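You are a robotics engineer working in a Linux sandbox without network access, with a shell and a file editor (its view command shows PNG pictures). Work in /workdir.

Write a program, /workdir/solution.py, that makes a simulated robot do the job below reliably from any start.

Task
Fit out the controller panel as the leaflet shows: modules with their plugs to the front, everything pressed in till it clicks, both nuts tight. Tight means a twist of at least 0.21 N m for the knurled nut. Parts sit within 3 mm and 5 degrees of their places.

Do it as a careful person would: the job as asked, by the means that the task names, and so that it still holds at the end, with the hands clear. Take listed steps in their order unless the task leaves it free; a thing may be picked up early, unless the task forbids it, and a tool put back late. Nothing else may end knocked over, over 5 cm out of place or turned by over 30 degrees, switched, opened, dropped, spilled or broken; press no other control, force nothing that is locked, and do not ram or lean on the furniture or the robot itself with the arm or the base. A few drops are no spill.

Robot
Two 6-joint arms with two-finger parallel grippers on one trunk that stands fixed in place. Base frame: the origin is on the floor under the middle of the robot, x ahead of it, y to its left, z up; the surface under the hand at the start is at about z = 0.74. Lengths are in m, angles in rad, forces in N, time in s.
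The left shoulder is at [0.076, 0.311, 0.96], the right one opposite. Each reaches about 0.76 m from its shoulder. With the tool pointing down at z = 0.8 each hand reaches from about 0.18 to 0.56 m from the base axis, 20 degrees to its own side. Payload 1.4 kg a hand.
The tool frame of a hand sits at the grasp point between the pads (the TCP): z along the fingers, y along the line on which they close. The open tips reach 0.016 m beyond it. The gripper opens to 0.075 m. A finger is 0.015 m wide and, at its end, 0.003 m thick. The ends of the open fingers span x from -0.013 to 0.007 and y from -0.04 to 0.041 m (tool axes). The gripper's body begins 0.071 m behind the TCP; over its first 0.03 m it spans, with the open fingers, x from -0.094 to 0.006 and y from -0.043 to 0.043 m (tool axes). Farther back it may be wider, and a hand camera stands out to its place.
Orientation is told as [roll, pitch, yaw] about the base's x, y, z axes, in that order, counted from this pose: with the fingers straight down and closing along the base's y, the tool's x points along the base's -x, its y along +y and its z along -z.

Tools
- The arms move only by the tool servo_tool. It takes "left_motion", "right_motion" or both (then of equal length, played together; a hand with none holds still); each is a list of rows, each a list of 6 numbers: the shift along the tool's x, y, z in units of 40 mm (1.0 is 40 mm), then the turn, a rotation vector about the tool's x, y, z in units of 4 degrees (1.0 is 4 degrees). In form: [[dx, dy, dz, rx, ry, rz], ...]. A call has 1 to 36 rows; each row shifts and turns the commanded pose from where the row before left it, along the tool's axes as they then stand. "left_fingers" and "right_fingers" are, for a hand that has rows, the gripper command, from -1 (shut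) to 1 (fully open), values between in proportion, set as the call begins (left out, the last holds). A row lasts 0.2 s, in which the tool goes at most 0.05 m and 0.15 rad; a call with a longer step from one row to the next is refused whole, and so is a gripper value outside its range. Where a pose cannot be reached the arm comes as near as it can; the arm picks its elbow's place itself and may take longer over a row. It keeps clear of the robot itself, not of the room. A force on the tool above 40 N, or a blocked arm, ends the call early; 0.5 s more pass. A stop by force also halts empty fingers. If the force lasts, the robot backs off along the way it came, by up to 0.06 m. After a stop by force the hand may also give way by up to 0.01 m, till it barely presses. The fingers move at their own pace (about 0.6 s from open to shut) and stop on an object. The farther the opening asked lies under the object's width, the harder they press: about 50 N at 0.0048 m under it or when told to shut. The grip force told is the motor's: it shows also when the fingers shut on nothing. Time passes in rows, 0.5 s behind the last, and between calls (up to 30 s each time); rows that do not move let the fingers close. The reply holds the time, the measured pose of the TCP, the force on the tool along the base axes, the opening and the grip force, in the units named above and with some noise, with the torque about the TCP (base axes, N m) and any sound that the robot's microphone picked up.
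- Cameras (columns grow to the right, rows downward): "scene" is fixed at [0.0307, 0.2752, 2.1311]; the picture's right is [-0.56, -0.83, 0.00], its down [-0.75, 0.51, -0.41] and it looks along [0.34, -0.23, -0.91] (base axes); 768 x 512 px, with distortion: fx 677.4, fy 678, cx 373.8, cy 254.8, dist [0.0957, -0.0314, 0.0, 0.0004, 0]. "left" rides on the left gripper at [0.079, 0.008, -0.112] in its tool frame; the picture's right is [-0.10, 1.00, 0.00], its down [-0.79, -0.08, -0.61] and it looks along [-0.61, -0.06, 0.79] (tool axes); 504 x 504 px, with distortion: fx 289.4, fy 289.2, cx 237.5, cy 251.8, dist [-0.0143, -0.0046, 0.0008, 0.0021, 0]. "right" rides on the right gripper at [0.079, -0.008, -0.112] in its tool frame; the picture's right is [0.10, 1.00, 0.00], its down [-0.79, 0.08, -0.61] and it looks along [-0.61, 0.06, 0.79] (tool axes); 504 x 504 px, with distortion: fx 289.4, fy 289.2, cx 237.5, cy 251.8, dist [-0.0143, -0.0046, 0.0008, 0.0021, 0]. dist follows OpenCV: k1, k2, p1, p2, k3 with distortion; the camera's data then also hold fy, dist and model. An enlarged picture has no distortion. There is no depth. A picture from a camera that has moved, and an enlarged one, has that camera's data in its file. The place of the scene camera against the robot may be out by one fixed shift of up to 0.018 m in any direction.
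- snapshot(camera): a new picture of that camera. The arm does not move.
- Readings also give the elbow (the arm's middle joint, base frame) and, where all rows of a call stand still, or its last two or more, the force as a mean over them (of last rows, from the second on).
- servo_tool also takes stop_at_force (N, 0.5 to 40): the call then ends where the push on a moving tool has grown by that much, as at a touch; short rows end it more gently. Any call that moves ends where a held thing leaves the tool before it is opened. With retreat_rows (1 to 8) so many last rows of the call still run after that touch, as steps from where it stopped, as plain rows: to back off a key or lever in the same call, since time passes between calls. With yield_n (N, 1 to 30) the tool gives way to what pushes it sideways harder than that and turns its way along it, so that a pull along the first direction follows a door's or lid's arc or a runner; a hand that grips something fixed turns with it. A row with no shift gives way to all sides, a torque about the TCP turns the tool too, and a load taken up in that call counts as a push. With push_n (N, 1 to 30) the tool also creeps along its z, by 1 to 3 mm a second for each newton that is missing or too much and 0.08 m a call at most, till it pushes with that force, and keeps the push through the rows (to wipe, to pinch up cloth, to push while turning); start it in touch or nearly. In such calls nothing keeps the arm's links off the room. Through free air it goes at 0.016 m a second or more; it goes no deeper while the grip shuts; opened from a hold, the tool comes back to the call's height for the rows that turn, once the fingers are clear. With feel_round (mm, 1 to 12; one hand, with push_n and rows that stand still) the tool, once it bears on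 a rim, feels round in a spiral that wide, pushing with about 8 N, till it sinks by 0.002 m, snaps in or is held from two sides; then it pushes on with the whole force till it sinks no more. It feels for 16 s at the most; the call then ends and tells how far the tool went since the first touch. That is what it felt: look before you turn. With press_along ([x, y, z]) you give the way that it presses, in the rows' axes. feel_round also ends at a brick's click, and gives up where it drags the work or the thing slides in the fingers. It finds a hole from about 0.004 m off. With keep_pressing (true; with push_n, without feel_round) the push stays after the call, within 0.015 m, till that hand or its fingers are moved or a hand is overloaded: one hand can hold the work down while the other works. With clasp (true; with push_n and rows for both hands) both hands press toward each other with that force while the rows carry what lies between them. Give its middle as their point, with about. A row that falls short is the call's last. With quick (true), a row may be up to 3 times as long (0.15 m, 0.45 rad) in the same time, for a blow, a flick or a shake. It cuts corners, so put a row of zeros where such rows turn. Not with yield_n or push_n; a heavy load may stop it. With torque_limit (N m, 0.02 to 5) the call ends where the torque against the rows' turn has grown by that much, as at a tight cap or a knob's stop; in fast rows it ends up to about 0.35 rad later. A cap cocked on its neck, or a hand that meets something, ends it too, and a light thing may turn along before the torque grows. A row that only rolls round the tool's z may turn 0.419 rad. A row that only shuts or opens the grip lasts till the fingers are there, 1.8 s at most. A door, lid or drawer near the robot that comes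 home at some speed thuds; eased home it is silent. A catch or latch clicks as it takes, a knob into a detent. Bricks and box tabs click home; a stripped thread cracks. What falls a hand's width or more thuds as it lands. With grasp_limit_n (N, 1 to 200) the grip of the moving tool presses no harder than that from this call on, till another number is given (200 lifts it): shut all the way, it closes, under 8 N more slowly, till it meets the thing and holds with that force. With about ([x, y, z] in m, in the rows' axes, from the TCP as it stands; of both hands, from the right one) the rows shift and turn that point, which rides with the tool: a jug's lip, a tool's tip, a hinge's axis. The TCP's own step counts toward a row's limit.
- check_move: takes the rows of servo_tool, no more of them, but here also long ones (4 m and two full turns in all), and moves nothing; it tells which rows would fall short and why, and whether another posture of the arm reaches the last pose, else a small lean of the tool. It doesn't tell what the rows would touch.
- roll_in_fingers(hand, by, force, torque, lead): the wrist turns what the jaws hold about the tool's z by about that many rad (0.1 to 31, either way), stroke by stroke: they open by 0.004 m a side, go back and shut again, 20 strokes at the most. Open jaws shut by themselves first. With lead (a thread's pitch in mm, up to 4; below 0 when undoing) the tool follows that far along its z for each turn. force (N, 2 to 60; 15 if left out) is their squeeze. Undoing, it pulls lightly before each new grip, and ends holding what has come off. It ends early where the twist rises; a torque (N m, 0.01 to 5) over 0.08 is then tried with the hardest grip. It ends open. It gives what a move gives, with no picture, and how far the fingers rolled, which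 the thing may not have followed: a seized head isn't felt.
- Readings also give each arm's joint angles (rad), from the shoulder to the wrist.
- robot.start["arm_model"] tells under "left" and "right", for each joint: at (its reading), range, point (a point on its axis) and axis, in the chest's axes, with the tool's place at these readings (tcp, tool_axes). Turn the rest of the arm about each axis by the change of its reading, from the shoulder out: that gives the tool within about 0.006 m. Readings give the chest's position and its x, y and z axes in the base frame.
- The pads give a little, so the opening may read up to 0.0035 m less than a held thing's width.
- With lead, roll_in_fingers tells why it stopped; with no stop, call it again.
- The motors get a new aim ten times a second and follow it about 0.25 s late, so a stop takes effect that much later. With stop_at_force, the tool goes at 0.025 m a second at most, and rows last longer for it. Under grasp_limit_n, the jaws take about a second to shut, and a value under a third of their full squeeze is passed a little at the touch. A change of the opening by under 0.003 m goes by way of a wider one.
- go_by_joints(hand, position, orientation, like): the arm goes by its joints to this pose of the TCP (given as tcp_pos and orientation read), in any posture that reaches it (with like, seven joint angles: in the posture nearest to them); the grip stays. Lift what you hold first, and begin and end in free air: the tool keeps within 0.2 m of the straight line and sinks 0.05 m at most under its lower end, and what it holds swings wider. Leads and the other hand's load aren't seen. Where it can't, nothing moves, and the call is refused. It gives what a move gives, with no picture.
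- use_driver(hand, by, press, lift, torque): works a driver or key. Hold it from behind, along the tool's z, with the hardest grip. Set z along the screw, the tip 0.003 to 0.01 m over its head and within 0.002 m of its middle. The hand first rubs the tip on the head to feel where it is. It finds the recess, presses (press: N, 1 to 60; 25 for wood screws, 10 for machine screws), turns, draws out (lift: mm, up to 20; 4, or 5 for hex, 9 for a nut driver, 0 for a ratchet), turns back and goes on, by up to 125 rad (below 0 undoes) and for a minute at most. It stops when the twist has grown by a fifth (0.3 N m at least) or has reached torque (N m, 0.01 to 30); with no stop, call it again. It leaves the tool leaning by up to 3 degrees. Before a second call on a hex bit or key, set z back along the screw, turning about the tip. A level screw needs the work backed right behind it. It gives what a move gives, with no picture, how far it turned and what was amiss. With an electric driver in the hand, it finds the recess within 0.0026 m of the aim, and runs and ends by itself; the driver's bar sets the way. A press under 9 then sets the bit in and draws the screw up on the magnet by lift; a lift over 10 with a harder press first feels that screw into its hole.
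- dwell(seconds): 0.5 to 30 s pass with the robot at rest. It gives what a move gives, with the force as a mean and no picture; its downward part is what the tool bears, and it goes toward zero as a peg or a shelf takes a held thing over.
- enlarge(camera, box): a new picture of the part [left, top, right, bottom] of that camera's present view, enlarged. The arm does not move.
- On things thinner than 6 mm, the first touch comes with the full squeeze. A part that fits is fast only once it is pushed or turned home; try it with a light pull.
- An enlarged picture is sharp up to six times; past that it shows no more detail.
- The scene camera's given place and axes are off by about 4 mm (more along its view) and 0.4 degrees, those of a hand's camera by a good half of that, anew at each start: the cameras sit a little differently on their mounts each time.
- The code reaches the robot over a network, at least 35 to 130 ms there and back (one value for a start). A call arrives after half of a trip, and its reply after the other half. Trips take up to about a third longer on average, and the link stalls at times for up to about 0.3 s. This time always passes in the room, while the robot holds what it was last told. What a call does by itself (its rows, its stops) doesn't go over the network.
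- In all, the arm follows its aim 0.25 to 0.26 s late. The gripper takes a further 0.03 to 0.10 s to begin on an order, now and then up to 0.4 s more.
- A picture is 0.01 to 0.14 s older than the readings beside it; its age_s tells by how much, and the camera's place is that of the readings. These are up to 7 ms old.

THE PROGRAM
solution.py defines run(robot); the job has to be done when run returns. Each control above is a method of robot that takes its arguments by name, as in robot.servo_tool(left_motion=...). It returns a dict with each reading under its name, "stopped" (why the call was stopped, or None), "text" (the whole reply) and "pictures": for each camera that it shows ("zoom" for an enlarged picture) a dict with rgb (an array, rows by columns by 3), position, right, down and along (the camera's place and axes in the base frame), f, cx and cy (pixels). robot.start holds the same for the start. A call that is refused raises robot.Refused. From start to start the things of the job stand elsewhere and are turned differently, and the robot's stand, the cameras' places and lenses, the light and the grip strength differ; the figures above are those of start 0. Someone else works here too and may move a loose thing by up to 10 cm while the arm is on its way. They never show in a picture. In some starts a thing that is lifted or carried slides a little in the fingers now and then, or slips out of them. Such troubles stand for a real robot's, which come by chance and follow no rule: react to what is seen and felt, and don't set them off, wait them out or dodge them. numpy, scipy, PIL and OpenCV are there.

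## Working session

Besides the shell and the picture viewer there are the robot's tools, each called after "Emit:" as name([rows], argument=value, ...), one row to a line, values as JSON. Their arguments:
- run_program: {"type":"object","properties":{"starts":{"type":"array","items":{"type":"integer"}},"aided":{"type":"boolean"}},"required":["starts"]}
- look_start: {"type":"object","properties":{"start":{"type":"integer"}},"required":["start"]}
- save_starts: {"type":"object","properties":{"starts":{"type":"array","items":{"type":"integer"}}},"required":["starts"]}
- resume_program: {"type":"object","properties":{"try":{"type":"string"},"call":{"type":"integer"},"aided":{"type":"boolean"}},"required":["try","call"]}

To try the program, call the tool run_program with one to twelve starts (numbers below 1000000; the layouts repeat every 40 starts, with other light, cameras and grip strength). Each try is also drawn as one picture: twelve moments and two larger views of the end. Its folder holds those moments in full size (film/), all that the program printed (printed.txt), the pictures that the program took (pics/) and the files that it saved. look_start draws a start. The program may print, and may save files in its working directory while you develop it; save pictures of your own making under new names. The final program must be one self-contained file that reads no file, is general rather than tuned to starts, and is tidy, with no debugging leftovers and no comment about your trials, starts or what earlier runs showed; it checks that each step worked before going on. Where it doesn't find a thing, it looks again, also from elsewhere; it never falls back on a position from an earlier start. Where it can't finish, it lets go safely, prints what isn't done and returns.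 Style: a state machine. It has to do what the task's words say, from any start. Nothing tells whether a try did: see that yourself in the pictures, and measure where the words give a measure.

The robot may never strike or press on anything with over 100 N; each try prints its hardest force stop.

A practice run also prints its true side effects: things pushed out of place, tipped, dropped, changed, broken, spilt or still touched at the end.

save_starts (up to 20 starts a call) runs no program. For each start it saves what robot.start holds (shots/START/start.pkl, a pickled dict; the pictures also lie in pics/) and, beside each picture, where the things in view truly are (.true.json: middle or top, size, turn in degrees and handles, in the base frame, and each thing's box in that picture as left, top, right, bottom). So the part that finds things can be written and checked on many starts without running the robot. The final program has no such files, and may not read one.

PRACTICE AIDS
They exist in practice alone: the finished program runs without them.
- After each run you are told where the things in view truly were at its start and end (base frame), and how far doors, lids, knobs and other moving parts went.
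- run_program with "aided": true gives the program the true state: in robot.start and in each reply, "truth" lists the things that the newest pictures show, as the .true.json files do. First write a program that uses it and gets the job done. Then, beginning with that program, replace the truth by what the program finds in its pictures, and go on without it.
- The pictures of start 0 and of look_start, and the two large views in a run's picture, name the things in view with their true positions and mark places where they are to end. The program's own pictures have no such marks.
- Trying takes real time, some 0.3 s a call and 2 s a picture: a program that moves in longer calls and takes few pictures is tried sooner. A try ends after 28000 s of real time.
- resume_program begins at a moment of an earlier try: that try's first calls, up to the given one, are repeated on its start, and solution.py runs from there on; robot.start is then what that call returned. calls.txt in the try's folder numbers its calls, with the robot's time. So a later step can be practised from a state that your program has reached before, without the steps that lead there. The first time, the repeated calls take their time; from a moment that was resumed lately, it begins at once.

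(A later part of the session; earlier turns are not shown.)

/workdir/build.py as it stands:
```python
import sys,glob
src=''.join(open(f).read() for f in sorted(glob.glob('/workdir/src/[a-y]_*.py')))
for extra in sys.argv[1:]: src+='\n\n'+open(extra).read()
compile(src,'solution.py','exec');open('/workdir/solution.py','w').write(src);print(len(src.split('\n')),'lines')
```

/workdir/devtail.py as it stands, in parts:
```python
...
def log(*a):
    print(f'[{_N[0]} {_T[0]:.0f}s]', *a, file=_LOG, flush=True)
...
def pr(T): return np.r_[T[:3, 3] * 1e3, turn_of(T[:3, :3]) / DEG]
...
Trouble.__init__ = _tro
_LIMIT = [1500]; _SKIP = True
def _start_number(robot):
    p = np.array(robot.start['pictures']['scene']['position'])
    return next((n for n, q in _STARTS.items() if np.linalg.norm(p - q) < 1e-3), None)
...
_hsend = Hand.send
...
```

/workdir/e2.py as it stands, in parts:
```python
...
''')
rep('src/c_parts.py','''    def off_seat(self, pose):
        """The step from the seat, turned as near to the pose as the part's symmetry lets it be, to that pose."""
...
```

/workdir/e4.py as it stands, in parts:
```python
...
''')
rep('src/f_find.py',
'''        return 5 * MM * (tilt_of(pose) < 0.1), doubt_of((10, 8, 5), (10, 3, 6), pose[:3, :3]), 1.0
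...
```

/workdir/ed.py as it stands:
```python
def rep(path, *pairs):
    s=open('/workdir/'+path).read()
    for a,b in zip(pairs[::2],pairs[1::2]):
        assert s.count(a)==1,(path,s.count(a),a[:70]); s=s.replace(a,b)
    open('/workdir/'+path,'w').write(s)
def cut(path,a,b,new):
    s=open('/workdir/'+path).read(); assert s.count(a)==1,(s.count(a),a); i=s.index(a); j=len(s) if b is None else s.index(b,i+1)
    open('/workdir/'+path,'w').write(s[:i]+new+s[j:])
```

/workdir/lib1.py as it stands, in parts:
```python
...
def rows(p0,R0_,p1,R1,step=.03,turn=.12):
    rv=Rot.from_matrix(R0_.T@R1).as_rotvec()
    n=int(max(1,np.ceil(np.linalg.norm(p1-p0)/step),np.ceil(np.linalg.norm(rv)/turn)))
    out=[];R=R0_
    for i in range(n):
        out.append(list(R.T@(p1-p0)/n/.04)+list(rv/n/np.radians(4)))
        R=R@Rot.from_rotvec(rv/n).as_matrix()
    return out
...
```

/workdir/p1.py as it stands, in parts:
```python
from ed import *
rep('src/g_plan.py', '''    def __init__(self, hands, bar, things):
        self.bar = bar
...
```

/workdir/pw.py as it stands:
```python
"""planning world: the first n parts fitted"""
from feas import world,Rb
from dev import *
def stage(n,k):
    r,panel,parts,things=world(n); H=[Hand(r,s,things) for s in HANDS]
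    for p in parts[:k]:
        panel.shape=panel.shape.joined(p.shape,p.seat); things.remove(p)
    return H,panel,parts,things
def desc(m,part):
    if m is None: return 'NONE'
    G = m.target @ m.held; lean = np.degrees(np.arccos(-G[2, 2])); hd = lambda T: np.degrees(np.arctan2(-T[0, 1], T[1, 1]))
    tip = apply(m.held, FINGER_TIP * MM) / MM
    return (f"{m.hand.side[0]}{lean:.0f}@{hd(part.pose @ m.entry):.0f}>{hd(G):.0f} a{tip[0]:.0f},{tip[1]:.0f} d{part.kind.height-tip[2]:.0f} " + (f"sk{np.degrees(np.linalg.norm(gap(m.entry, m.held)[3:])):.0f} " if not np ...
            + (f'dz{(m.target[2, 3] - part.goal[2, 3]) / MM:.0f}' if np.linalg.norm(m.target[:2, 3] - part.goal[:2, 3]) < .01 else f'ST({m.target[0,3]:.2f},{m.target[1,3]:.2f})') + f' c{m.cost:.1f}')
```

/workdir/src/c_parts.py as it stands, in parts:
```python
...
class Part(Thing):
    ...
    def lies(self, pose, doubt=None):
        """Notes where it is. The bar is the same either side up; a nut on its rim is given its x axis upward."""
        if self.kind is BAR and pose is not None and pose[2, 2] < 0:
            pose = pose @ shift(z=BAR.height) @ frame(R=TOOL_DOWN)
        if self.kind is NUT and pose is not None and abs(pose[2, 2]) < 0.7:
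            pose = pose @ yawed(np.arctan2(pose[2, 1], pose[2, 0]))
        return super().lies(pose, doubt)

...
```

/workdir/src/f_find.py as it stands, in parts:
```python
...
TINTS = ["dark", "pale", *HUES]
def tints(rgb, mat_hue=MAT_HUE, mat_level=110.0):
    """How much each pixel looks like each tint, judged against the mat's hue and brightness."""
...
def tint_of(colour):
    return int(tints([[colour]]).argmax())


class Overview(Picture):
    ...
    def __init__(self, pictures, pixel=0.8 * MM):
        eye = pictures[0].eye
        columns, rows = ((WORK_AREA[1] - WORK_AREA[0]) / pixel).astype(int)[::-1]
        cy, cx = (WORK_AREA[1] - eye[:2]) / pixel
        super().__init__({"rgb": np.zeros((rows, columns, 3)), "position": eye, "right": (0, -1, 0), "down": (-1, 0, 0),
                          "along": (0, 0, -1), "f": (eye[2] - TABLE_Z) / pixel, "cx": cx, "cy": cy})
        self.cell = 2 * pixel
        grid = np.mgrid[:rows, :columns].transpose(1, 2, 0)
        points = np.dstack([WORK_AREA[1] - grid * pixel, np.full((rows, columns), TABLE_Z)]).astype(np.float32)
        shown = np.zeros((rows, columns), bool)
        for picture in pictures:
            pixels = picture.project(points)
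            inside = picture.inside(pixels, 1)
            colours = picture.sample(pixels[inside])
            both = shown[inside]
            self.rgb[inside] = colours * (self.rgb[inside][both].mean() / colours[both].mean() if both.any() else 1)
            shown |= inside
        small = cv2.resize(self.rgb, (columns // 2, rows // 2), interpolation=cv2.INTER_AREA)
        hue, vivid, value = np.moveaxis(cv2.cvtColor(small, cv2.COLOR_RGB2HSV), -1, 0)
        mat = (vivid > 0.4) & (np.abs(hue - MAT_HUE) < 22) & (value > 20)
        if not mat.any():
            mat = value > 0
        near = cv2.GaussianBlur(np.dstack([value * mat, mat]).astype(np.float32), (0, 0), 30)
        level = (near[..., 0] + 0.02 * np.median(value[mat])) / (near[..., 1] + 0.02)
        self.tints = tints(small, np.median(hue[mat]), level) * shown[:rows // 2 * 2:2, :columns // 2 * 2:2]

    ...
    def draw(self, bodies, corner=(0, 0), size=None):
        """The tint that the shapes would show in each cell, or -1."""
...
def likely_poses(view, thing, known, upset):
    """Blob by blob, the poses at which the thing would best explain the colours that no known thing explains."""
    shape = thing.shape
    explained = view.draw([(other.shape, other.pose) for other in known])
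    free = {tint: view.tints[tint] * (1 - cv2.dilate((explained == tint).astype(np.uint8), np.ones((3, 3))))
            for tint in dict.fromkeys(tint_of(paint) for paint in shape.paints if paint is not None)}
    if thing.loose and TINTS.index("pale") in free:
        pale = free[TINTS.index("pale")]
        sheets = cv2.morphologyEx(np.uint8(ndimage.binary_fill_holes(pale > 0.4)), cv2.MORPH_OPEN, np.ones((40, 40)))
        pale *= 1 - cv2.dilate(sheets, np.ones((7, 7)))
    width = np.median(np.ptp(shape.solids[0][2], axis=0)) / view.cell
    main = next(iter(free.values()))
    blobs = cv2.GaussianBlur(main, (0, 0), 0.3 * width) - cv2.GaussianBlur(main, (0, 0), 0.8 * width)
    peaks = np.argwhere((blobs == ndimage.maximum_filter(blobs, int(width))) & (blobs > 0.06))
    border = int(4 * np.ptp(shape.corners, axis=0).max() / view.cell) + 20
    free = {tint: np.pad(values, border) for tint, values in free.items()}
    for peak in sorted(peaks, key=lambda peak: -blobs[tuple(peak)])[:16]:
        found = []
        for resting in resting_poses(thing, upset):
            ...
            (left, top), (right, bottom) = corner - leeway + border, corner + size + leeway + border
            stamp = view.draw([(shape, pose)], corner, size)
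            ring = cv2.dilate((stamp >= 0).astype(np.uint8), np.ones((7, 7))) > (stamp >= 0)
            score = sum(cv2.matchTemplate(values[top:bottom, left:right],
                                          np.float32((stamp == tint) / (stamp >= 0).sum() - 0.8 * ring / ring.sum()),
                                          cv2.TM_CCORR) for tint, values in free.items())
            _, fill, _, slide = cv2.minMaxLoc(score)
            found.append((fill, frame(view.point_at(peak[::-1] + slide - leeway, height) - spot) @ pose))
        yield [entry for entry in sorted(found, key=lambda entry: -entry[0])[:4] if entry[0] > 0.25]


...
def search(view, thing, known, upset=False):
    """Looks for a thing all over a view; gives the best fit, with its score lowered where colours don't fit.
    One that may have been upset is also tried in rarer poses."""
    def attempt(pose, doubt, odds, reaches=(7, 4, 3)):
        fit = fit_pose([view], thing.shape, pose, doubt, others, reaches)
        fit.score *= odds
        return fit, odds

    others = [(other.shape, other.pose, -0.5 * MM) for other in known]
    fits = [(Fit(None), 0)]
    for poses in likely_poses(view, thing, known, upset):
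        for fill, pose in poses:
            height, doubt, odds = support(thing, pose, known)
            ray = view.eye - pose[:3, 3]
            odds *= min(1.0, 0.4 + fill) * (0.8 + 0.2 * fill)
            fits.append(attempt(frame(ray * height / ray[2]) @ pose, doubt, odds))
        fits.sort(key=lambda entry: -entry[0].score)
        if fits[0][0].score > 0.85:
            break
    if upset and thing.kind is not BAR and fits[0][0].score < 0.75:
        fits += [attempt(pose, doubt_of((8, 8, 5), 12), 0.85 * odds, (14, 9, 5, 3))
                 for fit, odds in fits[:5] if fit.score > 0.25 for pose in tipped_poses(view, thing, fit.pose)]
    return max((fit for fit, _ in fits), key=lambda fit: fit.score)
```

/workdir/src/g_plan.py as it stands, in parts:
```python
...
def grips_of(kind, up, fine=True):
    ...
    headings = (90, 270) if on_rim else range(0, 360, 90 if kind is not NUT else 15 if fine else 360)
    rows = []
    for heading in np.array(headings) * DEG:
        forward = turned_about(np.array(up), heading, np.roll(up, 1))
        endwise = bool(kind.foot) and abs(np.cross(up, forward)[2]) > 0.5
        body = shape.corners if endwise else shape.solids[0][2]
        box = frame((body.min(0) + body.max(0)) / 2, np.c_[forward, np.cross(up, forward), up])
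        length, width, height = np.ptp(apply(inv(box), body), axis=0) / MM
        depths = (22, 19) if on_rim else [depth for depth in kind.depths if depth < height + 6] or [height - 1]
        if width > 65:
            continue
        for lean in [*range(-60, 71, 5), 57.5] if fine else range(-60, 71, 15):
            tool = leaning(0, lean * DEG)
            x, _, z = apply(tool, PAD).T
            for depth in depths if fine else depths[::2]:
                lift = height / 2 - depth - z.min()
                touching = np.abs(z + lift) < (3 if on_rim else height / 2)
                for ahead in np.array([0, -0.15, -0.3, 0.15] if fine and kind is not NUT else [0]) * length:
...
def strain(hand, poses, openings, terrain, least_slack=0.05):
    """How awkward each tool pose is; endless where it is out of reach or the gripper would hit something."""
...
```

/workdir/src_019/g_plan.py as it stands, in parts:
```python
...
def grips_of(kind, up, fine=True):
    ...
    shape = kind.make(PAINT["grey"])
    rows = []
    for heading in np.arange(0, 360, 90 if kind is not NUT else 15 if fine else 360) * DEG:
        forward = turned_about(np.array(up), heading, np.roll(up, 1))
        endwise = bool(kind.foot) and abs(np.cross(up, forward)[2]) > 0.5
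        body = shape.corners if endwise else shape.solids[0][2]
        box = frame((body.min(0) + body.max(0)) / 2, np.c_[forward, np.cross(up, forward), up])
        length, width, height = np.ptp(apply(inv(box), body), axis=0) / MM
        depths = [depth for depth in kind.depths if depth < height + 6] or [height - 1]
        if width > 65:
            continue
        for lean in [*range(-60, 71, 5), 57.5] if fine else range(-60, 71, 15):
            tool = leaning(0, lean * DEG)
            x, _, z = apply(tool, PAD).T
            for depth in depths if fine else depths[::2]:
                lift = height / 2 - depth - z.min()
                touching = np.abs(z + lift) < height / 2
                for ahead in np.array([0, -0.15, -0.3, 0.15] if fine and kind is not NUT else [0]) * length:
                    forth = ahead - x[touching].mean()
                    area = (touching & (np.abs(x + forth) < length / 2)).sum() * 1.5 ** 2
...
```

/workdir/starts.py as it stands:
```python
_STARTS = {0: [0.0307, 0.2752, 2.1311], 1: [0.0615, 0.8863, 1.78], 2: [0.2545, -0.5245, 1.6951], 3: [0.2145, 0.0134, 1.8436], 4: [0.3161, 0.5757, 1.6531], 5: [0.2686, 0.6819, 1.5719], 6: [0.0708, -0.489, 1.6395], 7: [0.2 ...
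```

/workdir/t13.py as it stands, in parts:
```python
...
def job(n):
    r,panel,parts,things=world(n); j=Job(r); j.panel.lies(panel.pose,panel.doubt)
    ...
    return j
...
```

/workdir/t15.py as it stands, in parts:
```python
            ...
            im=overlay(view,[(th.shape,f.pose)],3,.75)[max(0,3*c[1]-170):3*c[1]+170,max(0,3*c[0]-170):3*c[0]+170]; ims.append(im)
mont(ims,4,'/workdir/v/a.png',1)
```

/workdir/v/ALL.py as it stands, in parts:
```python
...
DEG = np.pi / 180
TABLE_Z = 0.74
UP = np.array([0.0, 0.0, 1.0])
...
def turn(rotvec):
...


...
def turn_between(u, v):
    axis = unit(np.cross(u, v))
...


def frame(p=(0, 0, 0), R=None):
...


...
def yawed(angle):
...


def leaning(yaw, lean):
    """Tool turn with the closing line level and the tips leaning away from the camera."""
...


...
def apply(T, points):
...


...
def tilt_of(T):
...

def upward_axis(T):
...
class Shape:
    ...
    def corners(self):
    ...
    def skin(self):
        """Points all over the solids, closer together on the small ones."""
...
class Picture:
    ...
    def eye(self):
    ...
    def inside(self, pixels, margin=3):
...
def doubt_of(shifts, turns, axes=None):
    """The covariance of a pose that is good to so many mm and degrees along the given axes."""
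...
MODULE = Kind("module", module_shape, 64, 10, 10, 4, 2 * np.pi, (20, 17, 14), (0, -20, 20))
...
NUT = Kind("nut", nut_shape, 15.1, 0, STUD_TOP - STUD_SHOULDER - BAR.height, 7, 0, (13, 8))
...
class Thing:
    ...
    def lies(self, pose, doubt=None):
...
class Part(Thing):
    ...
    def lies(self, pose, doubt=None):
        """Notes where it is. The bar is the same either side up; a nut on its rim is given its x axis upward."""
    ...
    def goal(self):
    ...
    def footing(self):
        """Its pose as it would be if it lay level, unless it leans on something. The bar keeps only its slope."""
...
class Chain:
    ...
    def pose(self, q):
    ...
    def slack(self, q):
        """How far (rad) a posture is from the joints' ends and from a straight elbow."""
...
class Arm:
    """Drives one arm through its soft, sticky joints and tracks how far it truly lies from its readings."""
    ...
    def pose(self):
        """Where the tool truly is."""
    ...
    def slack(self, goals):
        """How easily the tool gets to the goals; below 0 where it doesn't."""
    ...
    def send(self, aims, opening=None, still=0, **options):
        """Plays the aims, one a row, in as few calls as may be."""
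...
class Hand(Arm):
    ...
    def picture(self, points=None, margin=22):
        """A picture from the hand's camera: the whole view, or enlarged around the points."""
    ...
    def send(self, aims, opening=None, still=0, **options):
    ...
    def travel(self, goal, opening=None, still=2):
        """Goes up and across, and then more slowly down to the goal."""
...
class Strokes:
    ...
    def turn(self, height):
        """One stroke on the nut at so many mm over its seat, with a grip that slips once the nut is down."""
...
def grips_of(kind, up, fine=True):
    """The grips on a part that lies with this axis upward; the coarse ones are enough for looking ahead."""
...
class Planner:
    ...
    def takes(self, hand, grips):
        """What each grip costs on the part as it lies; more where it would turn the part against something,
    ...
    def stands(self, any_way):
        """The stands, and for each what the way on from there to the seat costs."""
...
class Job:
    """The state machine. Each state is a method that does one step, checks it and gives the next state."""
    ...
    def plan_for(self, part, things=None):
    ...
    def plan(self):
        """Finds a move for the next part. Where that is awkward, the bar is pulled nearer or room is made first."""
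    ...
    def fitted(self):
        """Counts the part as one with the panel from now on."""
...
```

```bash
cd /workdir; cat > /tmp/e.py <<'EOF'
import sys; sys.path.insert(0,'/workdir')
from ed import *
rep('src/f_find.py', "key=lambda entry: -entry[0])[:4] if","key=lambda entry: -entry[0])[:12 if upset else 4] if",
"""        shown = np.zeros((rows, columns), bool)
""","""        steep = np.linalg.norm(points[..., :2] - eye[:2], axis=-1) < 1.3 * (eye[2] - TABLE_Z)
        shown = np.zeros((rows, columns), bool)
""","inside = picture.inside(pixels, 1)\n            colours","inside = picture.inside(pixels, 1) & steep\n            colours")
EOF
python /tmp/e.py; python t15.py 019_start3,50,0 019_start3,54,0 019_start13,800,19 019_start13,499,19
cat > t16.py <<'EOF'
from t13 import *
for n in (0,13):
    j=job(n)
    for p in j.parts[:18]: j.part=p; j.fitted()
    nut=j.parts[18]; j.parts[19].pose=None
    for xy in ((.55,-.33),(.42,-.1),(.7,-.35)):
      for rv,yaw in (((0,-90,0),0),((0,-90,0),70),((0,-90,0),160),((0,-90,0),250),((180,0,0),0)):
        R=turn(UP*yaw*DEG)@turn(np.array(rv)*DEG); nut.lies(frame((*xy,TABLE_Z-(nut.shape.corners@R.T)[:,2].min()),R),doubt_of(2,2)); t=time.time(); o=f'{n} {xy} {rv} {yaw}:'; j.tries.clear()
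        for k in range(4):
            j.plan(); m=j.move
            if m is None: o+=' NONE'; break
            G=m.target@m.held; E=nut.footing@m.entry; ln=lambda T: np.degrees(np.arctan2(T[2,0],-T[2,2]))
            o+=f' {m.hand.side[0]} {ln(E):.0f}>{ln(G):.0f} tilt{np.degrees(tilt_of(m.target)):.0f} c{m.cost:.1f};'
            if np.linalg.norm(m.target[:2,3]-nut.goal[:2,3])<.01: o+=' seat'; break
            nut.lies(m.target,nut.doubt); R=nut.pose[:3,:3]; R=turn(turn_between(R@upward_axis(nut.pose),UP))@R; nut.pose=frame((*m.target[:2,3],TABLE_Z-(nut.shape.corners@R.T)[:,2].min()),R)
        print(o,f'{time.time()-t:.0f}s',flush=True)
    break
EOF
python t16.py
```

```text
019_start3,50,0 False 0.59 60 (array([ 545.,  221.,  754.,   39., -103., -103.]), array([0., 1., 0.])) 0.7s
019_start3,50,0 True 0.78 83 (array([ 542.,  224.,  755.,   28.,  -69., -105.]), array([0.13, 0.88, 0.46])) 2.7s
019_start3,54,0 False 0.48 79 (array([ 538.,  225.,  754.,   35., -107., -107.]), array([0., 1., 0.])) 0.6s
019_start3,54,0 True 0.76 89 (array([ 532.,  233.,  754.,   27.,  -70., -105.]), array([0.15, 0.88, 0.45])) 2.5s
019_start13,800,19 False 0.44 60 (array([ 373., -243.,  740.,    0.,    0.,    6.]), array([-0.,  0.,  1.])) 0.1s
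019_start13,800,19 True 0.77 24 (array([ 363., -240.,  755.,   98.,   22.,  108.]), array([0.81, 0.56, 0.15])) 2.7s
019_start13,499,19 False 0.45 60 (array([442., -24., 740.,   0.,  -0.,   0.]), array([0., 0., 1.])) 0.0s
019_start13,499,19 True 0.63 44 (array([441., -15., 754.,  70., -69.,  70.]), array([ 1.,  0., -0.])) 1.8s
0 (0.55, -0.33) (0, -90, 0) 0: r -50>40 tilt0 c6.6; l -20>-20 tilt0 c0.3; seat 1s
0 (0.55, -0.33) (0, -90, 0) 70: r -50>40 tilt0 c6.6; l -20>-20 tilt0 c0.3; seat 1s
0 (0.55, -0.33) (0, -90, 0) 160: r -20>-30 tilt80 c7.4; l -50>40 tilt0 c2.5; seat 2s
0 (0.55, -0.33) (0, -90, 0) 250: r -20>-30 tilt80 c7.4; l -50>40 tilt0 c2.5; seat 3s
0 (0.55, -0.33) (180, 0, 0) 0: NONE 2s
0 (0.42, -0.1) (0, -90, 0) 0: l -50>40 tilt0 c2.5; seat 0s
0 (0.42, -0.1) (0, -90, 0) 70: r -50>40 tilt0 c6.6; l -20>-20 tilt0 c0.3; seat 1s
0 (0.42, -0.1) (0, -90, 0) 160: r -20>-30 tilt80 c7.4; l -50>40 tilt0 c2.5; seat 2s
0 (0.42, -0.1) (0, -90, 0) 250: l -30>40 tilt20 c6.1; l -20>-20 tilt0 c0.3; seat 3s
0 (0.42, -0.1) (180, 0, 0) 0: NONE 2s
0 (0.7, -0.35) (0, -90, 0) 0: r -50>40 tilt0 c6.6; l -20>-20 tilt0 c0.3; seat 1s
0 (0.7, -0.35) (0, -90, 0) 70: NONE 2s
0 (0.7, -0.35) (0, -90, 0) 160: r -45>-55 tilt80 c8.5; l -50>40 tilt0 c2.5; seat 2s
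0 (0.7, -0.35) (0, -90, 0) 250: NONE 2s
0 (0.7, -0.35) (180, 0, 0) 0: NONE 2s
```

```bash
cd /workdir; cat > /tmp/e.py <<'EOF'
import sys; sys.path.insert(0,'/workdir')
from ed import *
rep('src/f_find.py', "fits[0][0].score < 0.75:","fits[0][0].score < 0.7:","0.85 * odds","0.8 * odds")
rep('src/g_plan.py', """        depths = (22, 19) if on_rim else [depth for depth in kind.depths if depth < height + 6] or [height - 1]
""","""        depths = [depth for depth in kind.depths if depth < height + 6] or [height - 1]
        if kind is NUT and up[2] < 1:
            depths = (22, 19) if on_rim else (6.5,)
""")
EOF
python /tmp/e.py; python t15.py 019_start3,50,0 019_start13,800,19 | grep True; python t16.py | grep "180, 0"
cat >> devtail.py <<'EOF'
# ---- toss practice: every part that is ready to go to its seat is dropped again somewhere
_TOSS = globals().get('_TOSS', set()); _TOSSED = [0]
_carry = Job.carry
def _toss(self):
    nxt = _carry(self); n = _start_number(self.robot)
    if n not in _TOSS or nxt != self.hover: return nxt
    h, part = self.hand, self.part; _TOSSED[0] += 1; rng = np.random.default_rng(n * 1000 + _TOSSED[0] + _SEED)
    log('    TOSS-OK', part.name, dict(self.tries)); self.tries.clear(); self.failures.clear(); self.tugs.clear()
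    want = rng.choice([0, 90, 90, 130]) * (part.kind is NUT); best = None; here = h.pose
    near = [t for t in self.fixtures + [self.panel] if t.pose is not None and t.pose[1, 3] * h.way > -.1]
    for k in range(400):
        xy = np.array([rng.uniform(.42, .7), h.way * rng.uniform(.15, .38)])
        if part.kind is MODULE and rng.random() < .7:
            t = near[rng.integers(len(near))]; xy = apply(t.pose, t.shape.skin[rng.integers(len(t.shape.skin))])[:2] + rng.normal(0, .012, 2)
            if xy[1] * h.way < .14: continue
        out = xy - h.chain.points[0, :2]
        T = frame((*xy, TABLE_Z + rng.uniform(.13, .16) if part.kind is MODULE else TABLE_Z + rng.uniform(.05, .13))) @ leaning(np.arctan2(out[1], out[0]) + rng.uniform(-.6, .6), rng.uniform(-50, 65) * DEG if want else np.arctan2(-here[2, 0], -here[2, 2]) + rng.normal(0, .1))
        if want: T = T @ yawed(rng.uniform(-1.5, 1.5))
        if not np.isfinite(strain(h, T[None], 45, self.planner.terrain))[0] or h.slack(T) < .15: continue
        c = abs(tilt_of(T @ h.hold) / DEG - want) * (want > 0)
        if best is None or c < best[0]: best = c, T
    h.travel(best[1]); log('    DROP', part.name, pr(h.pose @ h.hold), 'tilt', round(tilt_of(h.pose @ h.hold) / DEG))
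    Arm.send(h, h.aim, h.opening + 3.5, still=1)
    if len(self.waiting) > 1 and part.kind is MODULE: self.waiting.append(self.waiting.pop(0))
    _hsend(h, h.aim, 0, still=3)
_toss.__name__ = 'carry'; Job.carry = _toss
EOF
cat > plan.py <<'EOF'
_M = [0, 1, 2, 3, 4]; _NU = [18, 19]
_PLAN = {2: _M, 3: _M, 6: _M, 10: _M, 15: _M, 17: _NU, 18: _NU, 19: _NU, 0: _NU, 5: _NU, 9: [17], 13: [17]}
_TOSS = set(_PLAN); _DROPS = set(); _SEED = 0
EOF
sed -i 's/^_LIMIT = \[1500\]/_LIMIT = [620]/' devtail.py; python build.py starts.py plan.py devtail.py; cat fake.py | head -30
```

```text
019_start3,50,0 True 0.74 83 (array([ 542.,  224.,  755.,   28.,  -69., -105.]), array([0.13, 0.88, 0.46])) 2.7s
019_start13,800,19 True 0.74 24 (array([820., -29., 754.,  69., -70.,  69.]), array([ 1., -0., -0.])) 1.1s
0 (0.55, -0.33) (180, 0, 0) 0: NONE 2s
0 (0.42, -0.1) (180, 0, 0) 0: NONE 3s
0 (0.7, -0.35) (180, 0, 0) 0: NONE 2s
2856 lines
"""A crude stand-in robot (no physics, start pictures only) to catch programming errors before a real try."""
import pickle,json,sys,os,numpy as np,copy
os.makedirs('/tmp/fake',exist_ok=True)
d=pickle.load(open('/workdir/shots/0/start.pkl','rb'));d['truth']=json.load(open('/workdir/shots/0/pics/000_scene.true.json'))['things']
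g={};exec(compile(open('/workdir/solution.py').read().replace("open('log.txt'","open('/tmp/fake/log.txt'"),'solution.py','exec'),g);os.chdir('/tmp/fake')
from scipy.spatial.transform import Rotation as Rot
class Robot:
    class Refused(Exception): pass
    def __init__(s):
        s.start=d;s.r={k:v for k,v in d.items()};s.A={h:g['Arm'](s,h) for h in ('left','right')};s.T={h:a.chain.pose(a.q) for h,a in s.A.items()}
    def reply(s,p={}):
        s.r['pictures']=p;s.r['text']='';return dict(s.r)
    def servo_tool(s,**k):
        for h,a in s.A.items():
            rows=k.get(h+'_motion',[]);assert len(rows)<=36
            for r in rows:
                r=np.array(r);assert np.linalg.norm(r[:3])*.04<=.05 and np.linalg.norm(r[3:])*4*np.pi/180<=.15
                s.T[h]=s.T[h]@g['frame'](r[:3]*.04,g['turn'](r[3:]*4*np.pi/180));s.r['t']+=.2
            a.q=a.chain.inverse(s.T[h])
            if rows and a.chain.slack(a.q)<-.1: print('unreachable',h,a.chain.slack(a.q))
            s.r[h+'_tcp_pos']=s.T[h][:3,3];s.r[h+'_orientation']=Rot.from_matrix(s.T[h][:3,:3]@g['TOOL_DOWN']).as_euler('xyz');s.r[h+'_joint angles']=np.insert(a.q,2,0)
            if h+'_fingers' in k: s.r[h+'_opening']=max(.0375*(k[h+'_fingers']+1),J[0].move.width*1e-3 if J[0].move else 0)
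        s.r['t']+=.6
        return s.reply()
    def go_by_joints(s,**k): return s.reply()
    def snapshot(s,camera): return s.reply({camera:dict(d['pictures'][camera])})
    def enlarge(s,camera,box): return s.reply({'zoom':dict(d['pictures'][camera])})
g['SEEN']=-1
_f=g['_find']
def ff(pictures,shape,guess,doubt,pivot,others=(),**k):
```

```bash
cd /workdir; python tp.py 019_start13,800,0.8,-0.03,0.08 019_start13,800,0.37,-0.24,0.08; cat > d1.py <<'EOF'
from t13 import *
j=job(0)
for p in j.parts[:18]: j.part=p; j.fitted()
nut=j.parts[18]; j.parts[19].pose=None
R=turn([np.pi,0,0]); nut.lies(frame((.5,-.3,TABLE_Z-(nut.shape.corners@R.T)[:,2].min()),R),doubt_of(2,2))
P=j.plan_for(nut); g=grips_of(NUT,upward_axis(nut.pose)); print(upward_axis(nut.pose),len(g.rows))
st,on=P.stands(True); print(len(st),np.isfinite(on).sum(), collections.Counter(round(tilt_of(s)/DEG) for s in st[np.isfinite(on)]))
for h in j.hands:
    t=P.takes(h,g); print(h.side,np.isfinite(t).sum(), sorted({r[5][1] for r,c in zip(g.rows,t) if np.isfinite(c)}))
    L=strain(h,st[:,None]@g.held,g.span+8,P.terrain); print(sorted({(round(tilt_of(st[a])/DEG),g.rows[b][5][1]) for a,b in np.argwhere(np.isfinite(L))}))
EOF
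python d1.py
```

```text
(np.float64(-0.0), np.float64(-0.0), np.float64(-1.0)) 672
715 647 Counter({20: 196, 100: 120, 90: 118, 80: 117, 0: 96})
left 0 []
[(80, 57.5), (80, 60), (80, 65), (80, 70), (90, 50), (90, 55), (90, 57.5), (90, 60), (90, 65), (90, 70), (100, -35), (100, -30), (100, -25), (100, 35), (100, 40), (100, 45), (100, 50), (100, 55), (100, 57.5), (100, 60), (100, 65), (100, 70)]
right 256 [-40, -35, -30, -25, -20, -15, -10, -5, 0, 5, 10, 15, 20, 25, 30, 35, 40, 45, 50, 55]
[(80, 57.5), (80, 60), (80, 65), (80, 70), (90, 50), (90, 55), (90, 57.5), (90, 60), (90, 65), (90, 70), (100, -35), (100, -30), (100, -25), (100, 35), (100, 40), (100, 45), (100, 50), (100, 55), (100, 57.5), (100, 60), (100, 65), (100, 70)]
```

View /workdir/v/a.png

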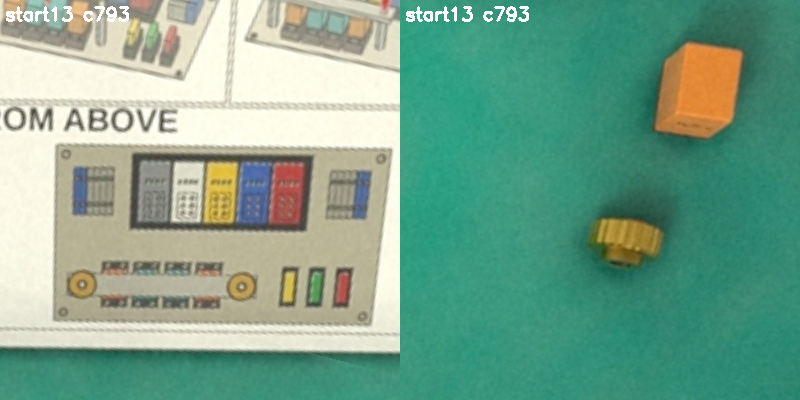

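```bash
cd /workdir; cat > /tmp/e.py <<'EOF'
import sys; sys.path.insert(0,'/workdir')
from ed import *
cut('src/f_find.py','    free = {tint: view.tints[tint] * (1','    width = np.median','''    pale = TINTS.index("pale")
    free = {tint: view.tints[tint] * (1 - cv2.dilate((explained == tint).astype(np.uint8), np.ones((3, 3))))
            for tint in [*own, pale]}
    sheets = cv2.morphologyEx(np.uint8(ndimage.binary_fill_holes(free[pale] > 0.4)), cv2.MORPH_OPEN, np.ones((40, 40)))
    sheets = np.float32(cv2.dilate(sheets, np.ones((7, 7)))) * thing.loose
    free = {tint: free[tint] * (1 - sheets * (1 if tint == pale else 0.4 * upset)) for tint in own}
''')
rep('src/f_find.py','''    explained = view.draw(''','''    own = [tint_of(paint) for paint in shape.paints if paint is not None]
    explained = view.draw(''',
'''would best explain the colours that no known thing explains."""''','''would best explain the colours that no known thing explains.
    Pale sheets of paper, and what is drawn on them, count for less."""''')
rep('src/c_parts.py','''        if self.kind is NUT and pose is not None and abs(pose[2, 2]) < 0.7:
            pose = pose @ yawed(np.arctan2(pose[2, 1], pose[2, 0]))
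''','''        if self.kind is NUT and pose is not None and pose[2, 2] < 0.7:
            x, y, _ = pose[2, :3] if pose[2, 2] > -0.7 else -pose[0, :3]
            pose = pose @ yawed(np.arctan2(y, x))
''','''The bar is the same either side up; a nut on its rim is given its x axis upward."""''','''The bar is the same either side up.
        A nut on its rim has its x axis upward, and one on its head has it toward the robot."""''')
EOF
python /tmp/e.py; python t15.py 019_start3,50,0 019_start13,800,19 019_start13,499,19| grep True; python t16.py | grep "180, 0"; python sv2.py 018 2>&1 | tail -5 | cut -c1-300
```

```text
019_start3,50,0 True 0.74 83 (array([ 542.,  224.,  755.,   28.,  -69., -105.]), array([0.13, 0.88, 0.46])) 3.0s
019_start13,800,19 True 0.73 35 (array([ 363., -239.,  754.,  125.,   -6.,  125.]), array([1., 0., 0.])) 0.9s
019_start13,499,19 True 0.63 44 (array([441., -15., 754.,  70., -69.,  70.]), array([ 1.,  0., -0.])) 2.0s
0 (0.55, -0.33) (180, 0, 0) 0: r -35>45 tilt100 c12.0; r -50>40 tilt0 c6.9; l -20>-20 tilt0 c0.3; seat 3s
0 (0.42, -0.1) (180, 0, 0) 0: l -35>45 tilt100 c12.0; r -50>40 tilt0 c6.6; l -20>-20 tilt0 c0.3; seat 4s
0 (0.7, -0.35) (180, 0, 0) 0: r -45>35 tilt100 c12.2; r -50>40 tilt0 c6.6; l -20>-20 tilt0 c0.3; seat 3s
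Traceback (most recent call last):
  File "/workdir/sv2.py", line 4, in <module>
    n=int(run.split('start')[1]);j,view,sc=survey(run);sh=j.panel.pose[:3,3]-[.574,.030,.74]
          ~~~~~~~~~~~~~~~~~~^^^
IndexError: list index out of range
```

```bash
cd /workdir; python build.py starts.py plan.py devtail.py; timeout 250 python fake.py 2>&1 | tail -3 | cut -c1-200; cp -r src src_020
```

```text
2860 lines
TypeError: search() takes 3 positional arguments but 4 were given
```

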